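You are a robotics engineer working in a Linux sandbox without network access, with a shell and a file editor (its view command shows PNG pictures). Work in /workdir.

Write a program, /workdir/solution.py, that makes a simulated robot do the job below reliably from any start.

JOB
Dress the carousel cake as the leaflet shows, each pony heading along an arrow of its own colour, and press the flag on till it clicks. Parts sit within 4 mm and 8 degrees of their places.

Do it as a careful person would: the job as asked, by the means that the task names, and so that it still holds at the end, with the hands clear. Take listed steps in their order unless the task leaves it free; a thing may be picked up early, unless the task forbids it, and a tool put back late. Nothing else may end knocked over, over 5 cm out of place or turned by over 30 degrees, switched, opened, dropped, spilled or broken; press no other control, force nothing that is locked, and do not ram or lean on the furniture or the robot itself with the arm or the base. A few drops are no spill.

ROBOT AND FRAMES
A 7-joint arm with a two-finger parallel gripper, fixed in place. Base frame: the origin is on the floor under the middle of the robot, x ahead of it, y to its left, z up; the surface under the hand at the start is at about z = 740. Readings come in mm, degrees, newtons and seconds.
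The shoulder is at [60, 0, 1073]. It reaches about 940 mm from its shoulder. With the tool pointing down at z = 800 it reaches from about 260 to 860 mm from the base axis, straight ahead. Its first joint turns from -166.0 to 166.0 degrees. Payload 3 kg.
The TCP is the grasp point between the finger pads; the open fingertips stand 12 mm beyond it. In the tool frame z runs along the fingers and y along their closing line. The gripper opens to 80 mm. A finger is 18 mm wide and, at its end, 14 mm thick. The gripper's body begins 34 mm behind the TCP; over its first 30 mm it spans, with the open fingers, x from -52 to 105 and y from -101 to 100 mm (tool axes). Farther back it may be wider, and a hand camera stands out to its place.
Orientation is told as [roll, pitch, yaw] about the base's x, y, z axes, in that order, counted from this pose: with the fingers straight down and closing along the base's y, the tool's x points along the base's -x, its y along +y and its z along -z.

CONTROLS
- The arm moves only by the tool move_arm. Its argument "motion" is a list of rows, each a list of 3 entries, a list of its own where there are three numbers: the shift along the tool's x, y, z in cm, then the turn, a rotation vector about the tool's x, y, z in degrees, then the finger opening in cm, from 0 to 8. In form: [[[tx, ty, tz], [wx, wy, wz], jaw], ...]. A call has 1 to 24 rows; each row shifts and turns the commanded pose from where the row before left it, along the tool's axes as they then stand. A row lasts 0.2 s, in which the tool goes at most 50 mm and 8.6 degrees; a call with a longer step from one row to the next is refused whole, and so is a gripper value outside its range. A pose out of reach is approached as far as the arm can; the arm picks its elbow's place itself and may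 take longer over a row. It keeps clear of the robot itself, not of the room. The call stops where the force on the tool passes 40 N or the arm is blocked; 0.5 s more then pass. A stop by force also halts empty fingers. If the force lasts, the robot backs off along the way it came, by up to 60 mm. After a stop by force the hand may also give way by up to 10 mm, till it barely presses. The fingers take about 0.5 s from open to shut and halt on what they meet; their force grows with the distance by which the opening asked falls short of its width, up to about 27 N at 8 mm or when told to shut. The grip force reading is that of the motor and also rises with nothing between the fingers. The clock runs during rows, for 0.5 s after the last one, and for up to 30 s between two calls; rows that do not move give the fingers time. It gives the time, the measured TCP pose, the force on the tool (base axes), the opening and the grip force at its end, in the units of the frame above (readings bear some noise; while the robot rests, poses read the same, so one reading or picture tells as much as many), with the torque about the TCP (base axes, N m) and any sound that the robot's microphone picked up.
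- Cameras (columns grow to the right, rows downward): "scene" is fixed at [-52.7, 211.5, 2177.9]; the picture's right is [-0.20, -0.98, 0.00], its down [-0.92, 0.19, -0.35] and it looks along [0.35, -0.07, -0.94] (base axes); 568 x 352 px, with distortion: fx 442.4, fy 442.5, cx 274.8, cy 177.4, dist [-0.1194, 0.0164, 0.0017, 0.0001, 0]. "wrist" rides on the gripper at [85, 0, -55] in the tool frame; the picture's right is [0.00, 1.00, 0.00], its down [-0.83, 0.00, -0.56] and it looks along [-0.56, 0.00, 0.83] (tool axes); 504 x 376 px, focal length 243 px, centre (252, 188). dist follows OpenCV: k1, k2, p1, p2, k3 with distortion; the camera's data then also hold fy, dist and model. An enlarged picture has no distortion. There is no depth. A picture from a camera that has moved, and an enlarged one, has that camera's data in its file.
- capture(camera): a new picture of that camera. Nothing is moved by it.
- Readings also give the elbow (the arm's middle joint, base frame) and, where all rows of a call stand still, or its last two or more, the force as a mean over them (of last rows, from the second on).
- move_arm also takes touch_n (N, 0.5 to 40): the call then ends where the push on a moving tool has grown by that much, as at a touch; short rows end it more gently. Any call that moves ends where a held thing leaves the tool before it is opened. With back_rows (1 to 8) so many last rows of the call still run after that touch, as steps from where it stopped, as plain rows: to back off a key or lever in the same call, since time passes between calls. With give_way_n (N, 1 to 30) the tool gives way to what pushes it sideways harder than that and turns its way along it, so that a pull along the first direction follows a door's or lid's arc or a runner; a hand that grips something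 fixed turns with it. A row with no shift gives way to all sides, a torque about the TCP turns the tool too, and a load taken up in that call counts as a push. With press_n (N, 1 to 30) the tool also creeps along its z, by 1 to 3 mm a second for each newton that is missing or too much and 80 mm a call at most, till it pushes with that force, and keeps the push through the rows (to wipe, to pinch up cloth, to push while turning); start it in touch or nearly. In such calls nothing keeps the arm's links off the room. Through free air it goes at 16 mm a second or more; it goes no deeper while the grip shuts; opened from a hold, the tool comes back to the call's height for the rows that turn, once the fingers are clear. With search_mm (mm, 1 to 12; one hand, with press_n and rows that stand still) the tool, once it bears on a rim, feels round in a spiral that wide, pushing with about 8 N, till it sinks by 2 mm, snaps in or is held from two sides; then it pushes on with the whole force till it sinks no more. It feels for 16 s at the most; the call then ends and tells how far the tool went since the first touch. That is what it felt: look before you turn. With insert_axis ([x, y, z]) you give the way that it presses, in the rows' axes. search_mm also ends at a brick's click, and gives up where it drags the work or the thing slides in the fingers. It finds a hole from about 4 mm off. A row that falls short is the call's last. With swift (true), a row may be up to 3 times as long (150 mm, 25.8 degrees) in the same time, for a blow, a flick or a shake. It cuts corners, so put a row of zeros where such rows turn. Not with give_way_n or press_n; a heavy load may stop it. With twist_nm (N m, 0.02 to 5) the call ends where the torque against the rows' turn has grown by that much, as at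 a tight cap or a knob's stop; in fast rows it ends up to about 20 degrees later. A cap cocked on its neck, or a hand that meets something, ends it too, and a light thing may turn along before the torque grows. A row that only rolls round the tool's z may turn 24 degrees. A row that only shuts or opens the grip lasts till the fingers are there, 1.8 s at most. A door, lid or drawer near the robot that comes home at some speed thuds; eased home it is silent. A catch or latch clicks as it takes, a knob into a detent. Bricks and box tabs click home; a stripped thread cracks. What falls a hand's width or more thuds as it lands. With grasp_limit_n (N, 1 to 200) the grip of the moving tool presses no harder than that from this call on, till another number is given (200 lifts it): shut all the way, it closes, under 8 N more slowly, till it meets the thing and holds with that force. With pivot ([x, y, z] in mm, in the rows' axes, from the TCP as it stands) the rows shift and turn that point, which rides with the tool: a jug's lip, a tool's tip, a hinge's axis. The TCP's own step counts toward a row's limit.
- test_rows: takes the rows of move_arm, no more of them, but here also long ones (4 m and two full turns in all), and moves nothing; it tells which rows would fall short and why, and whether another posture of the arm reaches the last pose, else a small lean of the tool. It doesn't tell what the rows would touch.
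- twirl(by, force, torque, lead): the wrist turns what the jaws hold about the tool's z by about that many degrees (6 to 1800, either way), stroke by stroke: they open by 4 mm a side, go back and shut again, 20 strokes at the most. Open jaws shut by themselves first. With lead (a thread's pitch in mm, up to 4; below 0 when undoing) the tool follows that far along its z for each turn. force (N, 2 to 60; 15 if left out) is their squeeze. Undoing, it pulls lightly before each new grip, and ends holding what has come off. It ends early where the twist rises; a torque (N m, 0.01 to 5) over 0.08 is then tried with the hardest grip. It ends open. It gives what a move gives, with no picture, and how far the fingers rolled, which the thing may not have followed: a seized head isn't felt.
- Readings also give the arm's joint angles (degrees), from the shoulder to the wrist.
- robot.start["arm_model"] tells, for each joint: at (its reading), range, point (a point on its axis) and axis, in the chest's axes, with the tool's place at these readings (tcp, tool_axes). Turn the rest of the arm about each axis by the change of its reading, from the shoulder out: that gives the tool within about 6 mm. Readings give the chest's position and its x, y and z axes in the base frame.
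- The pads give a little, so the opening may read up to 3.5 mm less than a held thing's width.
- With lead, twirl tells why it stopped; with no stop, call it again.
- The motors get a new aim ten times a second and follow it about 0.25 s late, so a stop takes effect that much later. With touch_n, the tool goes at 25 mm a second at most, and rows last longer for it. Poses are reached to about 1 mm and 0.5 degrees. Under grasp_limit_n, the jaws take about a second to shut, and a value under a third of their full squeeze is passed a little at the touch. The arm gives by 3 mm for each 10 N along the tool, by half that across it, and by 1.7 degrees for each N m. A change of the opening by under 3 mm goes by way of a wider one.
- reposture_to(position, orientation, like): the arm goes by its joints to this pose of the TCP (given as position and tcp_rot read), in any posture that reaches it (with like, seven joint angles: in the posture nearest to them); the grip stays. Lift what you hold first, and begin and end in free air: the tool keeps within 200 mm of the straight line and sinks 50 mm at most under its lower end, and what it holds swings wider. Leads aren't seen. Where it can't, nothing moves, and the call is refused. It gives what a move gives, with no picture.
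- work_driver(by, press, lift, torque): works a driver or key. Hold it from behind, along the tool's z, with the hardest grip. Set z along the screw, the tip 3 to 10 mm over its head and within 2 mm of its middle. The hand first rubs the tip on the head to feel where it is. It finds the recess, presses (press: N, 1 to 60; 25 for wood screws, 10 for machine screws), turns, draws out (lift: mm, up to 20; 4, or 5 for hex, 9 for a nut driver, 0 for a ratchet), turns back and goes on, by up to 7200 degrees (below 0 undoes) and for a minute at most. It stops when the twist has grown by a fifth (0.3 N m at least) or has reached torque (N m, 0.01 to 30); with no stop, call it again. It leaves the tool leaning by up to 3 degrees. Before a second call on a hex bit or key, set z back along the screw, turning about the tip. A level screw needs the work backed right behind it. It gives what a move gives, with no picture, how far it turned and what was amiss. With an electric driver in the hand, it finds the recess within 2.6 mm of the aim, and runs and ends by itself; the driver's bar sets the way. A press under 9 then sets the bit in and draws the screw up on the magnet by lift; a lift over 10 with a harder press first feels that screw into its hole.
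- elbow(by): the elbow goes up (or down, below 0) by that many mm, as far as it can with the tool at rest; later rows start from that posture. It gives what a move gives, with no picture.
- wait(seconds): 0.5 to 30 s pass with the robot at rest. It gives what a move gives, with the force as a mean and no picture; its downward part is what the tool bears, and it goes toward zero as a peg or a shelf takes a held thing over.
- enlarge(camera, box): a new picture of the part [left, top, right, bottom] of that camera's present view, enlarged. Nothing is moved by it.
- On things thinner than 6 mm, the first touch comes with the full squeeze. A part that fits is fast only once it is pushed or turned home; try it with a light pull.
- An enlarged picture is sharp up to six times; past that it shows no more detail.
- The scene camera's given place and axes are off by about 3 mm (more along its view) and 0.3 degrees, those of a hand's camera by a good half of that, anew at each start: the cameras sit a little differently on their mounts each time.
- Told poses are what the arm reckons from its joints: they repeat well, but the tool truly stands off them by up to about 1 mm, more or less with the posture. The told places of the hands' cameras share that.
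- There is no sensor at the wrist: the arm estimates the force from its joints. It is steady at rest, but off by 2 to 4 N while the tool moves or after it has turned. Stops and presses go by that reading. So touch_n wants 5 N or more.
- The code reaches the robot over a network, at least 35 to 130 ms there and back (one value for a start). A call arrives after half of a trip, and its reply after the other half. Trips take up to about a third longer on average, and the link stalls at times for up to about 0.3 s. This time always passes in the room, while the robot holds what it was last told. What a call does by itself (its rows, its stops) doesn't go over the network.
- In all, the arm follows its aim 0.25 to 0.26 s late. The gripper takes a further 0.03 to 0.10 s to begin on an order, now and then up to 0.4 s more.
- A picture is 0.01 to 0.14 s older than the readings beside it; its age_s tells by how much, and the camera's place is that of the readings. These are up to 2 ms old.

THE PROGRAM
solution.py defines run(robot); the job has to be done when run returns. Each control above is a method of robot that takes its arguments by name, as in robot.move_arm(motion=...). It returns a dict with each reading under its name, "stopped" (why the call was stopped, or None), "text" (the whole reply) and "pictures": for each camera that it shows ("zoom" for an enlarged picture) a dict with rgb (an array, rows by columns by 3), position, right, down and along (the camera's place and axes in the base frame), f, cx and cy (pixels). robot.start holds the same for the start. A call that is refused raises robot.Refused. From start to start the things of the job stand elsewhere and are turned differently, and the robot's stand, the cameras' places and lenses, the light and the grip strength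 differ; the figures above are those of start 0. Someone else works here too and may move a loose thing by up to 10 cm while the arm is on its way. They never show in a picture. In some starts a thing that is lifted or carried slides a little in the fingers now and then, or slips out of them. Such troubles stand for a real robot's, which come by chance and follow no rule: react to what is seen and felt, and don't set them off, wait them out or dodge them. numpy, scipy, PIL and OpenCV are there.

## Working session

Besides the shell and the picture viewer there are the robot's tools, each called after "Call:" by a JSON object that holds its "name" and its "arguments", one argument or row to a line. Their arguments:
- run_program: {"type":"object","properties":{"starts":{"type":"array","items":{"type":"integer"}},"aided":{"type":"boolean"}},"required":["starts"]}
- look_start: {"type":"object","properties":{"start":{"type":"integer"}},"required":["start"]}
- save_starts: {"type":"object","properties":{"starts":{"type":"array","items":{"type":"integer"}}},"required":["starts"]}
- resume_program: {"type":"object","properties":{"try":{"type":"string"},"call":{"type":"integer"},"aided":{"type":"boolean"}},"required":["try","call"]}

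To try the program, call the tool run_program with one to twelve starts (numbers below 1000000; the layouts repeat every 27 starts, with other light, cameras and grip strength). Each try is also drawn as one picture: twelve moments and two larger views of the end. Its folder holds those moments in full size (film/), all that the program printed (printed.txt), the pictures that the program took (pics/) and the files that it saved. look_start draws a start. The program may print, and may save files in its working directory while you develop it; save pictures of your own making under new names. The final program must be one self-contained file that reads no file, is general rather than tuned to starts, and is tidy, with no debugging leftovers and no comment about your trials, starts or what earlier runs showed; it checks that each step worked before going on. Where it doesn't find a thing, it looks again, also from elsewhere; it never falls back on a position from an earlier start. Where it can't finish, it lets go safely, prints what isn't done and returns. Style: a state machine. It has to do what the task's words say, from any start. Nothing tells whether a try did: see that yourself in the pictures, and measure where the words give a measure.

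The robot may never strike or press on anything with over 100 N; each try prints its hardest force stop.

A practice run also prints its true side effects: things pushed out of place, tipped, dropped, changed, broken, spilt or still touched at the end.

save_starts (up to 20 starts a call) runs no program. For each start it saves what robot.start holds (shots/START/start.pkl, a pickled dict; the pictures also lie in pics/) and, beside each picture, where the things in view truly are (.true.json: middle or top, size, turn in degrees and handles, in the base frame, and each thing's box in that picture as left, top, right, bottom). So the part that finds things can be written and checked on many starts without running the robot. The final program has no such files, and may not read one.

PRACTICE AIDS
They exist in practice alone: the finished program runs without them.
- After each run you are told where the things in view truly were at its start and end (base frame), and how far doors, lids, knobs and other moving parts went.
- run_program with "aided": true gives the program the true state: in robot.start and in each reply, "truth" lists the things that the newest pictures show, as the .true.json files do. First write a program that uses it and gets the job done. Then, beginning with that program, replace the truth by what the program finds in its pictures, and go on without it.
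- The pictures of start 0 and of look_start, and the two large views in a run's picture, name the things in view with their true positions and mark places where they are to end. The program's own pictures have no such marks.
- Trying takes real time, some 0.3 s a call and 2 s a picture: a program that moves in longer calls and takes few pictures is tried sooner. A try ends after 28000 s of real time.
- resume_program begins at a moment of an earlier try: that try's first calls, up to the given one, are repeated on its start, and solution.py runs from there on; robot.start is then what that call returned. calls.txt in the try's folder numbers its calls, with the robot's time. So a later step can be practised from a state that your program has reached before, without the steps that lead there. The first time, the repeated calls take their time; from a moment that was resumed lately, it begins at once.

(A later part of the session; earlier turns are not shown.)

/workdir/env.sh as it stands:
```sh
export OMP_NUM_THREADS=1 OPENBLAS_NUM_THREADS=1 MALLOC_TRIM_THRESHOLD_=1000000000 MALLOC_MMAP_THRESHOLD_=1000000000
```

Call:
{"name": "run_program", "arguments": {
  "starts": [123,124,125,130,131,132,134,113,114,112,116,117]
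}}

```text
start 123: the program ran to its end; ended at 765 s after 488 calls; force stops 0; side effects: none; picture: runs/026_start123/film.png
truly, at the start (base frame, mm): iced cake middle [276.0, 453.0, 791.0], turned -45.0 degrees; pink pony biscuit middle [-57.0, 665.0, 782.0], turned -45.0 degrees; blue pony biscuit middle [62.0, 660.0, 782.0], turned -45.0 degrees; yellow pony biscuit middle [57.0, 778.0, 782.0], turned 135.0 degrees; pink pony biscuit middle [118.0, 716.0, 782.0], turned 135.0 degrees; blue pony biscuit middle [0.0, 721.0, 782.0], turned -45.0 degrees; yellow pony biscuit middle [5.0, 603.0, 782.0], turned -45.0 degrees; candy stick middle [57.0, 552.0, 819.0], turned -45.0 degrees; candy stick middle [113.0, 608.0, 819.0], turned -45.0 degrees; candy stick middle [170.0, 665.0, 819.0], turned -45.0 degrees; candy stick middle [96.0, 513.0, 819.0], turned -45.0 degrees; candy stick middle [152.0, 569.0, 819.0], turned -45.0 degrees; candy stick middle [209.0, 626.0, 819.0], turned -45.0 degrees; centre pole middle [466.0, 385.0, 863.0], turned -45.0 degrees; striped canopy middle [561.0, 199.0, 788.0], turned 138.0 degrees; wooden bead middle [388.0, 356.0, 762.0], turned 170.0 degrees
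truly, at the end (base frame, mm): iced cake middle [276.0, 453.0, 791.0], turned -45.0 degrees; pink pony biscuit middle [209.0, 471.0, 846.0], turned -105.0 degrees; blue pony biscuit middle [226.0, 403.0, 846.0], turned -45.0 degrees; yellow pony biscuit middle [293.0, 385.0, 846.0], turned 15.0 degrees; candy stick middle [208.0, 434.0, 871.0], turned -45.0 degrees; candy stick middle [258.0, 384.0, 871.0], turned -76.0 degrees; striped canopy middle [277.0, 453.0, 958.0], turned -165.0 degrees; wooden bead middle [277.0, 453.0, 1004.0], turned -161.0 degrees; pennant flag middle [287.0, 442.0, 1049.0], turned -45.0 degrees
scenario 1 | INJECT bead+flag | APPROACH, bead: the part has been moved | APPROACH, flag: the part has been moved | The carousel is dressed and the flag has clicked. [1836s 252MB]

start 124: the program ran to its end; ended at 773 s after 489 calls; force stops 0; side effects: none; picture: runs/026_start124/film.png
truly, at the start (base frame, mm): iced cake middle [318.0, 337.0, 791.0], turned -45.0 degrees; pink pony biscuit middle [-15.0, 548.0, 782.0], turned -45.0 degrees; blue pony biscuit middle [103.0, 544.0, 782.0], turned -45.0 degrees; yellow pony biscuit middle [97.0, 662.0, 782.0], turned 135.0 degrees; pink pony biscuit middle [159.0, 600.0, 782.0], turned 135.0 degrees; blue pony biscuit middle [41.0, 605.0, 782.0], turned -45.0 degrees; yellow pony biscuit middle [46.0, 487.0, 782.0], turned -45.0 degrees; candy stick middle [98.0, 435.0, 819.0], turned -45.0 degrees; candy stick middle [154.0, 492.0, 819.0], turned -45.0 degrees; candy stick middle [211.0, 549.0, 819.0], turned -45.0 degrees; candy stick middle [137.0, 397.0, 819.0], turned -45.0 degrees; candy stick middle [194.0, 453.0, 819.0], turned -45.0 degrees; candy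 stick middle [250.0, 510.0, 819.0], turned -45.0 degrees; centre pole middle [508.0, 271.0, 863.0], turned -45.0 degrees; striped canopy middle [590.0, 74.0, 788.0], turned 77.0 degrees; wooden bead middle [371.0, 522.0, 750.0], turned -15.0 degrees
truly, at the end (base frame, mm): iced cake middle [318.0, 337.0, 791.0], turned -45.0 degrees; pink pony biscuit middle [250.0, 355.0, 846.0], turned -105.0 degrees; blue pony biscuit middle [268.0, 288.0, 846.0], turned -45.0 degrees; yellow pony biscuit middle [336.0, 270.0, 846.0], turned 15.0 degrees; pink pony biscuit middle [386.0, 320.0, 846.0], turned 75.0 degrees; candy stick middle [300.0, 270.0, 871.0], turned -45.0 degrees; candy stick middle [368.0, 288.0, 871.0], turned -47.0 degrees; candy stick middle [250.0, 319.0, 871.0], turned -46.0 degrees; striped canopy middle [318.0, 337.0, 958.0], turned 135.0 degrees; wooden bead middle [318.0, 337.0, 1004.0], turned -25.0 degrees; pennant flag middle [330.0, 329.0, 1049.0], turned -33.0 degrees
scenario 2 | INJECT canopy | APPROACH, canopy: the part has been moved | LIFT, flag: the part has slid too far to be carried | The pole leans under the flag. | The carousel is dressed and the flag has clicked. [1851s 242MB]

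start 125: the program ran to its end; ended at 802 s after 472 calls; force stops 0; side effects: none; picture: runs/026_start125/film.png
truly, at the start (base frame, mm): iced cake middle [276.0, 382.0, 791.0], turned -45.0 degrees; pink pony biscuit middle [-56.0, 594.0, 782.0], turned -45.0 degrees; blue pony biscuit middle [62.0, 589.0, 782.0], turned -45.0 degrees; yellow pony biscuit middle [57.0, 707.0, 782.0], turned 135.0 degrees; pink pony biscuit middle [118.0, 646.0, 782.0], turned 135.0 degrees; blue pony biscuit middle [0.0, 651.0, 782.0], turned -45.0 degrees; yellow pony biscuit middle [5.0, 532.0, 782.0], turned -45.0 degrees; candy stick middle [57.0, 481.0, 819.0], turned -45.0 degrees; candy stick middle [113.0, 537.0, 819.0], turned -45.0 degrees; candy stick middle [170.0, 594.0, 819.0], turned -45.0 degrees; candy stick middle [96.0, 442.0, 819.0], turned -45.0 degrees; candy stick middle [152.0, 498.0, 819.0], turned -45.0 degrees; candy stick middle [209.0, 555.0, 819.0], turned -45.0 degrees; centre pole middle [466.0, 315.0, 863.0], turned -45.0 degrees; striped canopy middle [530.0, 170.0, 788.0], turned -45.0 degrees; wooden bead middle [327.0, 129.0, 762.0], turned -54.0 degrees
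truly, at the end (base frame, mm): iced cake middle [276.0, 382.0, 791.0], turned -45.0 degrees; pink pony biscuit middle [209.0, 400.0, 846.0], turned -105.0 degrees; blue pony biscuit middle [227.0, 332.0, 846.0], turned -45.0 degrees; pink pony biscuit middle [344.0, 364.0, 846.0], turned 75.0 degrees; blue pony biscuit middle [326.0, 432.0, 846.0], turned 135.0 degrees; yellow pony biscuit middle [295.0, 314.0, 846.0], turned 15.0 degrees; candy stick middle [258.0, 315.0, 871.0], turned -80.0 degrees; candy stick middle [208.0, 363.0, 871.0], turned -79.0 degrees; candy stick middle [325.0, 333.0, 871.0], turned -78.0 degrees; centre pole middle [276.0, 381.0, 915.0], turned -30.0 degrees; striped canopy middle [276.0, 381.0, 958.0], turned 15.0 degrees; wooden bead middle [277.0, 381.0, 1004.0], turned -54.0 degrees; pennant flag middle [287.0, 371.0, 1049.0], turned -45.0 degrees
scenario 3 | INJECT cake2 | AIM, blue pony: the cake is not where it was seen | The carousel is dressed and the flag has clicked. [1861s 241MB]

start 130: the program ran to its end; ended at 728 s after 454 calls; force stops 0; side effects: none; picture: runs/026_start130/film.png
truly, at the start (base frame, mm): iced cake middle [515.0, 175.0, 791.0], turned -90.0 degrees; pink pony biscuit middle [430.0, 560.0, 782.0], turned -90.0 degrees; blue pony biscuit middle [510.0, 473.0, 782.0], turned -90.0 degrees; yellow pony biscuit middle [590.0, 560.0, 782.0], turned 90.0 degrees; pink pony biscuit middle [590.0, 473.0, 782.0], turned 90.0 degrees; blue pony biscuit middle [510.0, 560.0, 782.0], turned -90.0 degrees; yellow pony biscuit middle [430.0, 473.0, 782.0], turned -90.0 degrees; candy stick middle [430.0, 400.0, 819.0], turned -90.0 degrees; candy stick middle [510.0,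 400.0, 819.0], turned -90.0 degrees; candy stick middle [590.0, 400.0, 819.0], turned -90.0 degrees; candy stick middle [430.0, 345.0, 819.0], turned -90.0 degrees; candy stick middle [510.0, 345.0, 819.0], turned -90.0 degrees; candy stick middle [590.0, 345.0, 819.0], turned -90.0 degrees; centre pole middle [602.0, -7.0, 863.0], turned -90.0 degrees; striped canopy middle [545.0, -155.0, 788.0], turned -90.0 degrees; wooden bead middle [392.0, -85.0, 762.0], turned 86.0 degrees
truly, at the end (base frame, mm): iced cake middle [515.0, 175.0, 791.0], turned -90.0 degrees; pink pony biscuit middle [480.0, 236.0, 846.0], turned -150.0 degrees; blue pony biscuit middle [445.0, 175.0, 846.0], turned -90.0 degrees; yellow pony biscuit middle [480.0, 115.0, 846.0], turned -30.0 degrees; candy stick middle [454.0, 210.0, 871.0], turned -122.0 degrees; candy stick middle [454.0, 140.0, 871.0], turned -125.0 degrees; striped canopy middle [515.0, 175.0, 958.0], turned -30.0 degrees; wooden bead middle [515.0, 175.0, 1004.0], turned 131.0 degrees; pennant flag middle [515.0, 160.0, 1049.0], turned -90.0 degrees
scenario 4 | INJECT cake6 | SIGHT_TIP, canopy: the top of the pole is not over the cake | The carousel is dressed and the flag has clicked. [1736s 243MB]

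start 131: the program ran to its end; ended at 791 s after 482 calls; force stops 0; side effects: none; picture: runs/026_start131/film.png
truly, at the start (base frame, mm): iced cake middle [382.0, 488.0, 791.0], turned -45.0 degrees; pink pony biscuit middle [50.0, 700.0, 782.0], turned -45.0 degrees; blue pony biscuit middle [168.0, 695.0, 782.0], turned -45.0 degrees; yellow pony biscuit middle [163.0, 813.0, 782.0], turned 135.0 degrees; pink pony biscuit middle [224.0, 752.0, 782.0], turned 135.0 degrees; blue pony biscuit middle [106.0, 757.0, 782.0], turned -45.0 degrees; yellow pony biscuit middle [111.0, 638.0, 782.0], turned -45.0 degrees; candy stick middle [163.0, 587.0, 819.0], turned -45.0 degrees; candy stick middle [219.0, 643.0, 819.0], turned -45.0 degrees; candy stick middle [276.0, 700.0, 819.0], turned -45.0 degrees; candy stick middle [202.0, 548.0, 819.0], turned -45.0 degrees; candy stick middle [258.0, 605.0, 819.0], turned -45.0 degrees; candy stick middle [315.0, 661.0, 819.0], turned -45.0 degrees; centre pole middle [572.0, 421.0, 863.0], turned -45.0 degrees; striped canopy middle [672.0, 205.0, 788.0], turned -148.0 degrees; wooden bead middle [453.0, 320.0, 762.0], turned 137.0 degrees
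truly, at the end (base frame, mm): iced cake middle [382.0, 488.0, 791.0], turned -45.0 degrees; pink pony biscuit middle [314.0, 506.0, 846.0], turned -105.0 degrees; blue pony biscuit middle [333.0, 439.0, 846.0], turned -45.0 degrees; yellow pony biscuit middle [364.0, 555.0, 846.0], turned -165.0 degrees; yellow pony biscuit middle [399.0, 421.0, 846.0], turned 15.0 degrees; candy stick middle [314.0, 470.0, 871.0], turned -47.0 degrees; candy stick middle [332.0, 538.0, 871.0], turned -49.0 degrees; candy stick middle [364.0, 420.0, 871.0], turned -77.0 degrees; striped canopy middle [383.0, 488.0, 958.0], turned -105.0 degrees; wooden bead middle [382.0, 488.0, 1004.0], turned 111.0 degrees; pennant flag middle [393.0, 477.0, 1049.0], turned -45.0 degrees
scenario 5 | INJECT slip pole | GRASP, pole: the part slipped out of the fingers | INJECT slip pony | GRASP, pink pony: the part slipped out of the fingers | park pink pony 11 | INJECT slip stick | GRASP, stick: the part slipped out of the fingers | The carousel is dressed and the flag has clicked. [1883s 249MB]

start 132: the program ran to its end; ended at 905 s after 544 calls; force stops 0; side effects: none; picture: runs/026_start132/film.png
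truly, at the start (base frame, mm): iced cake middle [347.0, 523.0, 791.0], turned -45.0 degrees; pink pony biscuit middle [14.0, 735.0, 782.0], turned -45.0 degrees; blue pony biscuit middle [132.0, 730.0, 782.0], turned -45.0 degrees; yellow pony biscuit middle [127.0, 849.0, 782.0], turned 135.0 degrees; pink pony biscuit middle [189.0, 787.0, 782.0], turned 135.0 degrees; blue pony biscuit middle [71.0, 792.0, 782.0], turned -45.0 degrees; yellow pony biscuit middle [76.0, 674.0, 782.0], turned -45.0 degrees; candy stick middle [127.0, 622.0, 819.0], turned -45.0 degrees; candy stick middle [184.0, 679.0, 819.0], turned -45.0 degrees; candy stick middle [241.0, 735.0, 819.0], turned -45.0 degrees; candy stick middle [166.0, 583.0, 819.0], turned -45.0 degrees; candy stick middle [223.0, 640.0, 819.0], turned -45.0 degrees; candy stick middle [279.0, 696.0, 819.0], turned -45.0 degrees; centre pole middle [537.0, 456.0, 863.0], turned -45.0 degrees; striped canopy middle [601.0, 311.0, 788.0], turned -45.0 degrees; wooden bead middle [443.0, 353.0, 762.0], turned -96.0 degrees
truly, at the end (base frame, mm): iced cake middle [347.0, 523.0, 791.0], turned -45.0 degrees; pink pony biscuit middle [279.0, 541.0, 846.0], turned -105.0 degrees; blue pony biscuit middle [296.0, 474.0, 846.0], turned -45.0 degrees; yellow pony biscuit middle [365.0, 456.0, 846.0], turned 15.0 degrees; candy stick middle [279.0, 505.0, 871.0], turned -47.0 degrees; candy stick middle [329.0, 455.0, 871.0], turned -108.0 degrees; striped canopy middle [347.0, 523.0, 958.0], turned 12.0 degrees; wooden bead middle [347.0, 524.0, 1004.0], turned -35.0 degrees; pennant flag middle [357.0, 513.0, 1049.0], turned -45.0 degrees
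scenario 6 | LIFT, blue pony: the part has slid too far to be carried | park pink pony 11 | park blue pony 8 | INJECT slip canopy | GRASP, canopy: the part slipped out of the fingers | INJECT slip bead | GRASP, bead: the part slipped out of the fingers | INJECT slip flag | GRASP, flag: the part slipped out of the fingers | The carousel is dressed and the flag has clicked. [1938s 341MB]

start 134: the program ran to its end; ended at 899 s after 542 calls; force stops 0; side effects: none; picture: runs/026_start134/film.png
truly, at the start (base frame, mm): iced cake middle [515.0, 175.0, 791.0], turned -90.0 degrees; pink pony biscuit middle [430.0, 560.0, 782.0], turned -90.0 degrees; blue pony biscuit middle [510.0, 473.0, 782.0], turned -90.0 degrees; yellow pony biscuit middle [590.0, 560.0, 782.0], turned 90.0 degrees; pink pony biscuit middle [590.0, 473.0, 782.0], turned 90.0 degrees; blue pony biscuit middle [510.0, 560.0, 782.0], turned -90.0 degrees; yellow pony biscuit middle [430.0, 473.0, 782.0], turned -90.0 degrees; candy stick middle [430.0, 400.0, 819.0], turned -90.0 degrees; candy stick middle [510.0, 400.0, 819.0], turned -90.0 degrees; candy stick middle [590.0, 400.0, 819.0], turned -90.0 degrees; candy stick middle [430.0, 345.0, 819.0], turned -90.0 degrees; candy stick middle [510.0, 345.0, 819.0], turned -90.0 degrees; candy stick middle [590.0, 345.0, 819.0], turned -90.0 degrees; centre pole middle [602.0, -7.0, 863.0], turned -90.0 degrees; striped canopy middle [464.0, -176.0, 788.0], turned 90.0 degrees; wooden bead middle [476.0, -24.0, 762.0], turned 105.0 degrees
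truly, at the end (base frame, mm): iced cake middle [515.0, 175.0, 791.0], turned -90.0 degrees; pink pony biscuit middle [479.0, 238.0, 846.0], turned -150.0 degrees; blue pony biscuit middle [445.0, 182.0, 852.0], turned -90.0 degrees; yellow pony biscuit middle [479.0, 115.0, 846.0], turned -30.0 degrees; candy stick middle [455.0, 211.0, 871.0], turned -93.0 degrees; candy stick middle [454.0, 141.0, 871.0], turned -123.0 degrees; striped canopy middle [515.0, 175.0, 958.0], turned 90.0 degrees; wooden bead middle [515.0, 176.0, 1004.0], turned 142.0 degrees; pennant flag middle [515.0, 161.0, 1049.0], turned -91.0 degrees
enario 7 | INJECT askew 0 | The pink pony stopped 3 mm short of its seat. | INJECT askew 1 | VERIFY, blue pony: the part stands askew in its slot | APPROACH, blue pony: there is no room for the fingers | The blue pony stopped 4 mm short of its seat. | The blue pony stopped 5 mm short of its seat. | VERIFY, blue pony: the part stands askew in its slot | The blue pony stopped 4 mm short of its seat. | The blue pony stopped 6 mm short of its seat. | The carousel is dressed and the flag has clicked. [2018s 253MB]

start 113: the program ran to its end; ended at 934 s after 519 calls; force stops 0; side effects: none; picture: runs/026_start113/film.png
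truly, at the start (base frame, mm): iced cake middle [515.0, 225.0, 791.0], turned -90.0 degrees; pink pony biscuit middle [430.0, 610.0, 782.0], turned -90.0 degrees; blue pony biscuit middle [510.0, 523.0, 782.0], turned -90.0 degrees; yellow pony biscuit middle [590.0, 610.0, 782.0], turned 90.0 degrees; pink pony biscuit middle [590.0, 523.0, 782.0], turned 90.0 degrees; blue pony biscuit middle [510.0, 610.0, 782.0], turned -90.0 degrees; yellow pony biscuit middle [430.0, 523.0, 782.0], turned -90.0 degrees; candy stick middle [430.0, 450.0, 819.0], turned -90.0 degrees; candy stick middle [510.0, 450.0, 819.0], turned -90.0 degrees; candy stick middle [590.0, 450.0, 819.0], turned -90.0 degrees; candy stick middle [430.0, 395.0, 819.0], turned -90.0 degrees; candy stick middle [510.0, 395.0, 819.0], turned -90.0 degrees; candy stick middle [590.0, 395.0, 819.0], turned -90.0 degrees; centre pole middle [602.0, 43.0, 863.0], turned -90.0 degrees; striped canopy middle [488.0, -165.0, 788.0], turned 170.0 degrees; wooden bead middle [383.0, 12.0, 762.0], turned 152.0 degrees
truly, at the end (base frame, mm): iced cake middle [515.0, 225.0, 791.0], turned -90.0 degrees; pink pony biscuit middle [481.0, 285.0, 846.0], turned -150.0 degrees; blue pony biscuit middle [446.0, 225.0, 846.0], turned -90.0 degrees; pink pony biscuit middle [551.0, 164.0, 846.0], turned 30.0 degrees; yellow pony biscuit middle [480.0, 164.0, 846.0], turned -30.0 degrees; candy stick middle [454.0, 190.0, 871.0], turned -121.0 degrees; candy stick middle [516.0, 155.0, 871.0], turned -122.0 degrees; candy stick middle [454.0, 259.0, 871.0], turned -120.0 degrees; centre pole middle [515.0, 225.0, 915.0], turned -104.0 degrees; striped canopy middle [515.0, 225.0, 958.0], turned -150.0 degrees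; wooden bead middle [516.0, 225.0, 1004.0], turned 126.0 degrees; pennant flag middle [515.0, 210.0, 1049.0], turned -90.0 degrees
scenario 8 | INJECT askew 0 | VERIFY, yellow pony: the part stands askew in its slot | APPROACH, yellow pony: there is no room for the fingers | INJECT askew 1 | VERIFY, blue pony: the part stands askew in its slot | APPROACH, blue pony: there is no room for the fingers | The pink pony stopped 11 mm short of its seat. | park pink pony 11 | The carousel is dressed and the flag has clicked. [2037s 350MB]

start 114: the program ran to its end; ended at 864 s after 523 calls; force stops 0; side effects: none; picture: runs/026_start114/film.png
truly, at the start (base frame, mm): iced cake middle [465.0, 225.0, 791.0], turned -90.0 degrees; pink pony biscuit middle [380.0, 610.0, 782.0], turned -90.0 degrees; blue pony biscuit middle [460.0, 523.0, 782.0], turned -90.0 degrees; yellow pony biscuit middle [540.0, 610.0, 782.0], turned 90.0 degrees; pink pony biscuit middle [540.0, 523.0, 782.0], turned 90.0 degrees; blue pony biscuit middle [460.0, 610.0, 782.0], turned -90.0 degrees; yellow pony biscuit middle [380.0, 523.0, 782.0], turned -90.0 degrees; candy stick middle [380.0, 450.0, 819.0], turned -90.0 degrees; candy stick middle [460.0, 450.0, 819.0], turned -90.0 degrees; candy stick middle [540.0, 450.0, 819.0], turned -90.0 degrees; candy stick middle [380.0, 395.0, 819.0], turned -90.0 degrees; candy stick middle [460.0, 395.0, 819.0], turned -90.0 degrees; candy stick middle [540.0, 395.0, 819.0], turned -90.0 degrees; centre pole middle [552.0, 43.0, 863.0], turned -90.0 degrees; striped canopy middle [475.0, -151.0, 788.0], turned -5.0 degrees; wooden bead middle [367.0, 84.0, 762.0], turned 177.0 degrees
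truly, at the end (base frame, mm): iced cake middle [465.0, 225.0, 791.0], turned -90.0 degrees; blue pony biscuit middle [395.0, 224.0, 846.0], turned -90.0 degrees; pink pony biscuit middle [430.0, 286.0, 846.0], turned -150.0 degrees; yellow pony biscuit middle [430.0, 165.0, 846.0], turned -30.0 degrees; candy stick middle [404.0, 260.0, 871.0], turned -123.0 degrees; candy stick middle [405.0, 190.0, 871.0], turned -91.0 degrees; striped canopy middle [465.0, 225.0, 958.0], turned 30.0 degrees; wooden bead middle [465.0, 225.0, 1004.0], turned -96.0 degrees; pennant flag middle [465.0, 210.0, 1049.0], turned -90.0 degrees
scenario 9 | park bead | INJECT slip bead | GRASP, bead: the part slipped out of the fingers | park bead | LIFT, stick: the part has slid too far to be carried | INJECT slip canopy | GRASP, canopy: the part slipped out of the fingers | INJECT slip flag | GRASP, flag: the part slipped out of the fingers | The carousel is dressed and the flag has clicked. [1897s 330MB]

start 112: the program ran to its end; ended at 815 s after 496 calls; force stops 0; side effects: none; picture: runs/026_start112/film.png
truly, at the start (base frame, mm): iced cake middle [417.0, -382.0, 791.0], turned -135.0 degrees; pink pony biscuit middle [629.0, -49.0, 782.0], turned -135.0 degrees; blue pony biscuit middle [624.0, -168.0, 782.0], turned -135.0 degrees; yellow pony biscuit middle [742.0, -163.0, 782.0], turned 45.0 degrees; pink pony biscuit middle [681.0, -224.0, 782.0], turned 45.0 degrees; blue pony biscuit middle [686.0, -106.0, 782.0], turned -135.0 degrees; yellow pony biscuit middle [568.0, -111.0, 782.0], turned -135.0 degrees; candy stick middle [516.0, -163.0, 819.0], turned -135.0 degrees; candy stick middle [573.0, -219.0, 819.0], turned -135.0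 degrees; candy stick middle [629.0, -276.0, 819.0], turned -135.0 degrees; candy stick middle [477.0, -202.0, 819.0], turned -135.0 degrees; candy stick middle [534.0, -258.0, 819.0], turned -135.0 degrees; candy stick middle [590.0, -315.0, 819.0], turned -135.0 degrees; centre pole middle [350.0, -572.0, 863.0], turned -135.0 degrees; striped canopy middle [123.0, -658.0, 788.0], turned 170.0 degrees; wooden bead middle [581.0, -465.0, 750.0], turned -21.0 degrees
truly, at the end (base frame, mm): iced cake middle [417.0, -382.0, 791.0], turned -135.0 degrees; pink pony biscuit middle [436.0, -314.0, 846.0], turned 165.0 degrees; blue pony biscuit middle [368.0, -333.0, 846.0], turned -135.0 degrees; pink pony biscuit middle [400.0, -449.0, 846.0], turned -15.0 degrees; blue pony biscuit middle [467.0, -431.0, 846.0], turned 45.0 degrees; yellow pony biscuit middle [350.0, -399.0, 846.0], turned -75.0 degrees; candy stick middle [350.0, -364.0, 871.0], turned 164.0 degrees; candy stick middle [400.0, -314.0, 871.0], turned -137.0 degrees; candy stick middle [367.0, -432.0, 871.0], turned -167.0 degrees; candy stick middle [436.0, -450.0, 871.0], turned -168.0 degrees; centre pole middle [417.0, -382.0, 915.0], turned -120.0 degrees; striped canopy middle [416.0, -383.0, 958.0], turned -135.0 degrees; wooden bead middle [417.0, -383.0, 1004.0], turned -112.0 degrees; pennant flag middle [406.0, -393.0, 1049.0], turned -135.0 degrees
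scenario 0 | park bead | APPROACH, bead: there is no room for the fingers | park bead | LIFT, stick: the part has slid too far to be carried | LIFT, stick: the part has slid too far to be carried | The carousel is dressed and the flag has clicked. [1877s 247MB]

start 116: the program ran to its end; ended at 798 s after 459 calls; force stops 0; side effects: none; picture: runs/026_start116/film.png
truly, at the start (base frame, mm): iced cake middle [505.0, 217.0, 791.0], turned -90.0 degrees; pink pony biscuit middle [419.0, 602.0, 782.0], turned -90.0 degrees; blue pony biscuit middle [499.0, 515.0, 782.0], turned -90.0 degrees; yellow pony biscuit middle [579.0, 602.0, 782.0], turned 90.0 degrees; pink pony biscuit middle [579.0, 515.0, 782.0], turned 90.0 degrees; blue pony biscuit middle [499.0, 602.0, 782.0], turned -90.0 degrees; yellow pony biscuit middle [419.0, 515.0, 782.0], turned -90.0 degrees; candy stick middle [419.0, 442.0, 819.0], turned -90.0 degrees; candy stick middle [499.0, 442.0, 819.0], turned -90.0 degrees; candy stick middle [579.0, 442.0, 819.0], turned -90.0 degrees; candy stick middle [419.0, 387.0, 819.0], turned -90.0 degrees; candy stick middle [499.0, 387.0, 819.0], turned -90.0 degrees; candy stick middle [579.0, 387.0, 819.0], turned -90.0 degrees; centre pole middle [592.0, 35.0, 863.0], turned -90.0 degrees; striped canopy middle [453.0, -148.0, 788.0], turned -76.0 degrees; wooden bead middle [362.0, 9.0, 762.0], turned -18.0 degrees
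truly, at the end (base frame, mm): iced cake middle [505.0, 217.0, 791.0], turned -90.0 degrees; pink pony biscuit middle [470.0, 278.0, 846.0], turned -150.0 degrees; blue pony biscuit middle [575.0, 217.0, 846.0], turned 90.0 degrees; pink pony biscuit middle [540.0, 157.0, 846.0], turned 30.0 degrees; blue pony biscuit middle [435.0, 217.0, 846.0], turned -90.0 degrees; yellow pony biscuit middle [470.0, 156.0, 846.0], turned -30.0 degrees; candy stick middle [444.0, 182.0, 871.0], turned -93.0 degrees; candy stick middle [505.0, 147.0, 871.0], turned -124.0 degrees; candy stick middle [444.0, 252.0, 871.0], turned -123.0 degrees; centre pole middle [505.0, 217.0, 915.0], turned -90.0 degrees; striped canopy middle [505.0, 217.0, 958.0], turned -30.0 degrees; wooden bead middle [506.0, 216.0, 1004.0], turned -51.0 degrees; pennant flag middle [505.0, 202.0, 1049.0], turned -90.0 degrees
scenario 0 | park pink pony 11 | The pink pony stopped 10 mm short of its seat. | The carousel is dressed and the flag has clicked. [1891s 365MB]

start 117: the program ran to its end; ended at 780 s after 484 calls; force stops 0; side effects: none; picture: runs/026_start117/film.png
truly, at the start (base frame, mm): iced cake middle [311.0, 417.0, 791.0], turned -45.0 degrees; pink pony biscuit middle [-21.0, 629.0, 782.0], turned -45.0 degrees; blue pony biscuit middle [97.0, 624.0, 782.0], turned -45.0 degrees; yellow pony biscuit middle [92.0, 742.0, 782.0], turned 135.0 degrees; pink pony biscuit middle [154.0, 681.0, 782.0], turned 135.0 degrees; blue pony biscuit middle [36.0, 686.0, 782.0], turned -45.0 degrees; yellow pony biscuit middle [40.0, 568.0, 782.0], turned -45.0 degrees; candy stick middle [92.0, 516.0, 819.0], turned -45.0 degrees; candy stick middle [149.0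, 573.0, 819.0], turned -45.0 degrees; candy stick middle [205.0, 629.0, 819.0], turned -45.0 degrees; candy stick middle [131.0, 477.0, 819.0], turned -45.0 degrees; candy stick middle [188.0, 534.0, 819.0], turned -45.0 degrees; candy stick middle [244.0, 590.0, 819.0], turned -45.0 degrees; centre pole middle [501.0, 350.0, 863.0], turned -45.0 degrees; striped canopy middle [562.0, 228.0, 788.0], turned -134.0 degrees; wooden bead middle [442.0, 175.0, 762.0], turned -122.0 degrees
truly, at the end (base frame, mm): iced cake middle [311.0, 417.0, 791.0], turned -45.0 degrees; pink pony biscuit middle [243.0, 435.0, 846.0], turned -105.0 degrees; blue pony biscuit middle [262.0, 368.0, 846.0], turned -45.0 degrees; yellow pony biscuit middle [329.0, 349.0, 846.0], turned 15.0 degrees; candy stick middle [244.0, 399.0, 871.0], turned -79.0 degrees; candy stick middle [293.0, 350.0, 871.0], turned -91.0 degrees; striped canopy middle [312.0, 417.0, 958.0], turned -105.0 degrees; wooden bead middle [312.0, 417.0, 1004.0], turned -63.0 degrees; pennant flag middle [322.0, 407.0, 1049.0], turned -45.0 degrees
scenario 0 | LIFT, stick: the part has slid too far to be carried | LIFT, stick: the part has slid too far to be carried | LIFT, stick: the part has slid too far to be carried | LIFT, canopy: the part slipped out of the fingers | The carousel is dressed and the flag has clicked. [1862s 248MB]
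```

```bash
cd /workdir && . ./env.sh
awk '/INJECT askew 0/{c=1} c' runs/026_start134/out.txt | grep -v "pic$" | sed 's/\[.stopped in row.*/STOP/' | cut -c1-105 | head -135
```

```text
>>> INJECT askew 0
   seat moved [ 0.4 -0.2  0. ] goal moved [-7.9 -5.   9.7] 15.0
pink pony 10:INSERT n76 t126.4
  [77] move t134.2 [486.9, 238.9, 895.2] [0.1, 12.2, 30.4] F[3.5, 1.5, 1.8] op7.6 
  [78] move t135.4 [486.6, 238.7, 885.7] [-0.1, 12.4, 30.6] F[1.1, 2.9, 2.1] op7.6 
  [79] move t137.3 [487.3, 238.9, 872.7] [0.1, 12.6, 30.8] F[2.0, 1.5, -3.4] op7.6 STOP
  [80] move t138.4 [486.7, 239.1, 871.2] [-0.4, 12.5, 30.6] F[6.1, 1.9, 5.9] op7.6 
>>> The pink pony stopped 3 mm short of its seat.
  [81] move t139.4 [485.4, 237.5, 916.3] [0.0, 12.3, 30.2] F[2.0, 4.0, -2.4] op7.6 
pink pony 10:AIM n81 t139.4
     measure_held pony support 0.54 moved [ 0.2 -0.4 -0.2] tilt 0.1 yaw 0.1
   seat moved [ 0.1 -0.1  0. ] goal moved [0.3 0.6 0.7] 0.1
pink pony 10:INSERT n84 t140.6
  [85] move t148.5 [495.3, 242.8, 885.1] [0.3, 26.9, 30.0] F[1.3, 0.3, -0.4] op7.6 
  [86] move t149.5 [494.5, 244.1, 876.4] [0.3, 27.0, 30.0] F[-1.7, -0.4, 3.0] op7.6 
  [87] move t151.3 [494.6, 244.3, 859.5] [0.3, 27.0, 30.0] F[2.4, 0.7, -0.5] op7.6 
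pink pony 10:RELEASE n87 t151.3
pink pony 10:VERIFY n89 t154.0
     measure_standing pony support 0.59 moved [0.  0.4 0.2] tilt 0.0 yaw 0.0
pink pony 10:CHOOSE n91 t156.3
== blue pony 9 cost 8.7 [510. 559. 752.] -> [444. 174. 815.] tilt 27 6s
blue pony 9:APPROACH n92 t158.5
     measure_standing pony support 0.64 moved [0.3 0.3 0.2] tilt 0.0 yaw -0.1
blue pony 9:GRASP n96 t163.9
blue pony 9:LIFT n99 t168.5
     measure_held pony support 0.62 moved [-0.2 -0.1 -0.1] tilt 0.0 yaw 0.1
blue pony 9:CARRY n102 t171.5
blue pony 9:AIM n104 t181.6
     measure_held pony support 0.62 moved [-0.9  0.5  0.2] tilt 0.0 yaw 0.1
>>> INJECT askew 1
   seat moved [-0.1  0.2  0. ] goal moved [-0.1 11.3  9.3] 15.0
blue pony 9:INSERT n107 t183.0
  [108] move t191.5 [444.6, 168.7, 899.3] [0.9, 12.6, -90.5] F[-0.8, -6.1, 3.8] op7.6 
  [109] move t192.7 [444.0, 168.6, 888.7] [0.6, 12.3, -90.6] F[-1.3, -5.1, 5.8] op7.6 
  [110] move t194.4 [444.2, 168.8, 874.7] [1.0, 12.7, -90.9] F[-0.5, -5.7, 9.8] op7.6 
  [111] move t195.2 [444.3, 169.1, 873.6] [1.1, 12.7, -91.0] F[-1.6, -7.1, 10.1] op7.6 
blue pony 9:RELEASE n111 t195.2
blue pony 9:VERIFY n113 t198.8
     measure_standing pony support 0.44 moved [-0.   3.8  0.3] tilt 0.0 yaw 0.0
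>>> VERIFY, blue pony: the part stands askew in its slot
blue pony 9:RECOVER n114 t198.8
blue pony 9:CHOOSE n115 t201.8
== blue pony 9 cost 12.0 [444. 175. 815.] -> [444. 174. 815.] tilt 27 1s
blue pony 9:APPROACH n116 t202.9
     measure_standing pony support 0.37 moved [-0.3  4.7  0.1] tilt 0.0 yaw -0.3
>>> APPROACH, blue pony: there is no room for the fingers
blue pony 9:RECOVER n119 t205.5
blue pony 9:CHOOSE n120 t208.6
== blue pony 9 cost 27.2 [444. 175. 815.] -> [444. 174. 815.] tilt 21 1s
blue pony 9:APPROACH n121 t209.7
     measure_standing pony support 0.35 moved [0.1 6.2 0.1] tilt 0.0 yaw -0.2
blue pony 9:GRASP n126 t216.7
blue pony 9:LIFT n129 t222.2
     measure_held pony support 0.54 moved [-0.2  0.1 -0.2] tilt 0.2 yaw -0.0
blue pony 9:CARRY n132 t225.1
blue pony 9:AIM n133 t234.2
     measure_held pony support 0.52 moved [ 0.1 -0.1 -0.8] tilt 0.1 yaw 0.1
   seat moved [0.1 0.2 0. ] goal moved [ 0.   9.6 -5.1] 0.0
blue pony 9:INSERT n136 t235.5
  [137] move t246.4 [444.1, 202.9, 878.2] [0.2, 20.9, 90.0] F[0.7, 0.7, -0.6] op7.6 
  [138] move t247.4 [444.8, 202.6, 869.1] [0.2, 20.9, 90.0] F[-1.7, 0.3, 0.2] op7.6 
  [139] move t249.4 [445.5, 201.6, 856.9] [0.2, 21.2, 89.9] F[0.5, -1.5, 0.6] op7.6 STOP
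  [140] move t250.6 [445.2, 202.6, 856.0] [-0.1, 21.3, 89.7] F[0.0, -6.2, 8.8] op7.6 
>>> The blue pony stopped 4 mm short of its seat.
  [141] move t251.6 [443.7, 203.9, 901.0] [0.0, 20.9, 89.8] F[1.3, -0.6, -1.7] op7.6 
blue pony 9:AIM n141 t251.6
     measure_held pony support 0.48 moved [ 0.4  1.2 -0.1] tilt 0.4 yaw 0.3
   seat moved [0.3 0.2 0. ] goal moved [-0.   8.3 -5.7] 0.0
blue pony 9:INSERT n144 t252.4
  [145] move t261.9 [444.7, 201.3, 877.6] [0.0, 20.9, 89.8] F[1.9, 0.3, 3.6] op7.6 
  [146] move t262.9 [444.3, 202.0, 868.5] [0.0, 21.0, 89.8] F[-1.1, -0.2, -1.7] op7.6 
  [147] move t265.0 [445.0, 202.3, 856.9] [-0.1, 21.1, 89.8] F[-2.1, 0.2, 0.3] op7.6 STOP
  [148] move t266.2 [444.7, 202.3, 856.7] [-0.3, 21.2, 89.8] F[1.9, 2.1, 8.2] op7.6 
>>> The blue pony stopped 5 mm short of its seat.
  [149] move t267.3 [442.8, 200.4, 899.4] [-0.1, 21.2, 89.8] F[2.1, 0.7, -3.1] op7.6 
blue pony 9:AIM n149 t267.3
     measure_held pony support 0.55 moved [ 0.4 -0.4  0. ] tilt 0.4 yaw 0.2
   seat moved [-0.   0.1  0. ] goal moved [-0.4  9.7 -5.9] 0.0
blue pony 9:INSERT n152 t268.1
  [153] move t277.0 [444.2, 203.4, 877.7] [-0.1, 21.2, 89.8] F[-0.3, 0.0, 2.6] op7.6 
  [154] move t277.9 [444.0, 203.2, 868.5] [-0.1, 21.2, 89.7] F[-0.4, -1.0, -1.6] op7.6 
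  [155] move t279.7 [444.7, 202.7, 855.6] [-0.2, 21.5, 89.7] F[-0.8, -3.6, 8.1] op7.6 
  [156] move t280.7 [444.6, 203.2, 855.2] [-0.4, 21.4, 89.6] F[1.7, -6.8, 16.0] op7.6 
blue pony 9:RELEASE n156 t280.7
blue pony 9:VERIFY n158 t284.1
     measure_standing pony support 0.29 moved [ 0.6 -2.   0. ] tilt 0.0 yaw 1.8
     measure_standing pony support 0.39 moved [-0.4  5.1  0.1] tilt 0.0 yaw -0.0
>>> VERIFY, blue pony: the part stands askew in its slot
blue pony 9:RECOVER n161 t287.7
blue pony 9:CHOOSE n161 t287.7
== blue pony 9 cost 27.6 [444. 174. 815.] -> [444. 174. 815.] tilt 21 2s
blue pony 9:APPROACH n162 t290.5
     measure_standing pony support 0.33 moved [-0.1  4.3  0.1] tilt 0.0 yaw -0.4
blue pony 9:GRASP n165 t292.6
blue pony 9:LIFT n168 t298.2
     measure_held pony support 0.49 moved [-0.   0.7 -1. ] tilt 0.3 yaw 0.1
blue pony 9:CARRY n171 t301.1
blue pony 9:AIM n172 t308.2
     measure_held pony support 0.48 moved [-0.1  0.6 -1. ] tilt 0.2 yaw 0.1
   seat moved [0.3 0.4 0. ] goal moved [ 0.4 10.7 -5.9] 0.0
blue pony 9:INSERT n175 t309.5
  [176] move t318.1 [444.4, 203.8, 876.9] [0.0, 20.9, 89.8] F[-3.4, -1.0, -0.5] op7.6 
  [177] move t319.1 [445.1, 204.1, 868.9] [0.0, 20.9, 89.8] F[-0.4, 0.3, 0.2] op7.6 
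  [178] move t321.0 [445.7, 203.1, 856.9] [0.0, 21.2, 89.7] F[1.0, -0.5, 2.0] op7.6 STOP
  [179] move t322.2 [445.5, 204.3, 855.8] [-0.1, 21.5, 89.7] F[0.2, -4.4, 9.0] op7.6 
>>> The blue pony stopped 4 mm short of its seat.
  [180] move t323.2 [443.9, 205.1, 899.6] [0.0, 21.1, 89.9] F[-1.0, -0.1, -2.0] op7.6 
blue pony 9:AIM n180 t323.2
     measure_held pony support 0.49 moved [ 0.  -1.1  2.5] tilt 3.4 yaw 0.1
   seat moved [0.2 0.3 0. ] goal moved [ 0.1 12.3 -9.5] 0.0
blue pony 9:INSERT n183 t323.9
  [184] move t332.6 [444.2, 206.5, 874.3] [-0.1, 21.1, 89.9] F[-0.9, 0.1, -0.9] op7.6 
  [185] move t333.6 [444.2, 205.3, 864.5] [0.0, 21.1, 89.9] F[0.6, 0.8, -1.8] op7.6 
  [186] move t335.4 [445.7, 204.9, 855.6] [-0.1, 21.1, 89.9] F[0.1, -0.9, 1.8] op7.6 STOP
  [187] move t336.8 [444.9, 206.9, 853.7] [-0.2, 21.4, 89.9] F[-0.4, -0.8, 12.8] op7.6 
>>> The blue pony stopped 6 mm short of its seat.
  [188] move t337.9 [443.5, 205.6, 896.1] [0.0, 21.1, 89.9] F[0.3, 0.0, -2.1] op7.6 
blue pony 9:AIM n188 t337.9
     measure_held pony support 0.47 moved [ 0.5 -2.8  5.5] tilt 6.0 yaw -0.6
   seat moved [0.1 0.4 0. ] goal moved [ -0.4  15.3 -15. ] 0.0
blue pony 9:INSERT n191 t338.7
  [192] move t346.4 [444.6, 209.1, 868.3] [0.0, 21.1, 89.9] F[-0.6, 1.2, 1.4] op7.6 
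  [193] move t347.4 [444.1, 208.1, 859.6] [-0.2, 21.1, 89.9] F[2.3, -0.3, -2.9] op7.6 
  [194] move t348.8 [444.4, 207.5, 853.6] [0.0, 21.2, 89.9] F[-0.8, 0.1, 2.6] op7.6 STOP
  [195] move t349.6 [444.1, 208.5, 859.8] [-0.2, 21.0, 89.9] F[3.1, 0.3, 0.2] op7.6 
  [196] move t350.4 [445.4, 208.7, 858.6] [0.1, 21.1, 89.9] F[-2.1, 0.2, 0.4] op7.6 
  [197] move t352.0 [446.1, 207.9, 852.9] [0.1, 21.5, 89.9] F[1.5, -0.6, -2.7] op7.6 STOP
  [198] move t352.8 [446.1, 208.7, 859.7] [0.2, 21.0, 89.8] F[-0.5, -0.9, -2.7] op7.6 
  [199] move t353.6 [445.9, 210.2, 859.5] [0.1, 21.0, 89.9] F[0.9, -1.2, 0.6] op7.6 
  [200] move t355.2 [445.8, 209.6, 852.2] [0.0, 21.2, 89.6] F[0.8, 0.1, -0.2] op7.6 STOP
  [201] move t356.0 [445.7, 211.3, 859.6] [0.0, 21.2, 90.1] F[0.8, 1.5, -0.1] op7.6 
  [202] move t356.7 [443.1, 210.5, 859.7] [-0.1, 21.3, 90.2] F[3.2, 0.3, 3.2] op7.6 
  [203] move t358.4 [443.9, 209.6, 852.1] [-0.1, 21.2, 90.2] F[1.1, -2.9, 1.9] op7.6 STOP
  [204] move t359.2 [442.7, 210.5, 859.0] [0.0, 21.2, 90.2] F[-0.9, -1.6, -2.8] op7.6 
  [205] move t360.0 [441.4, 208.3, 859.6] [0.1, 21.2, 90.1] F[1.2, 1.7, 0.1] op7.6 
```

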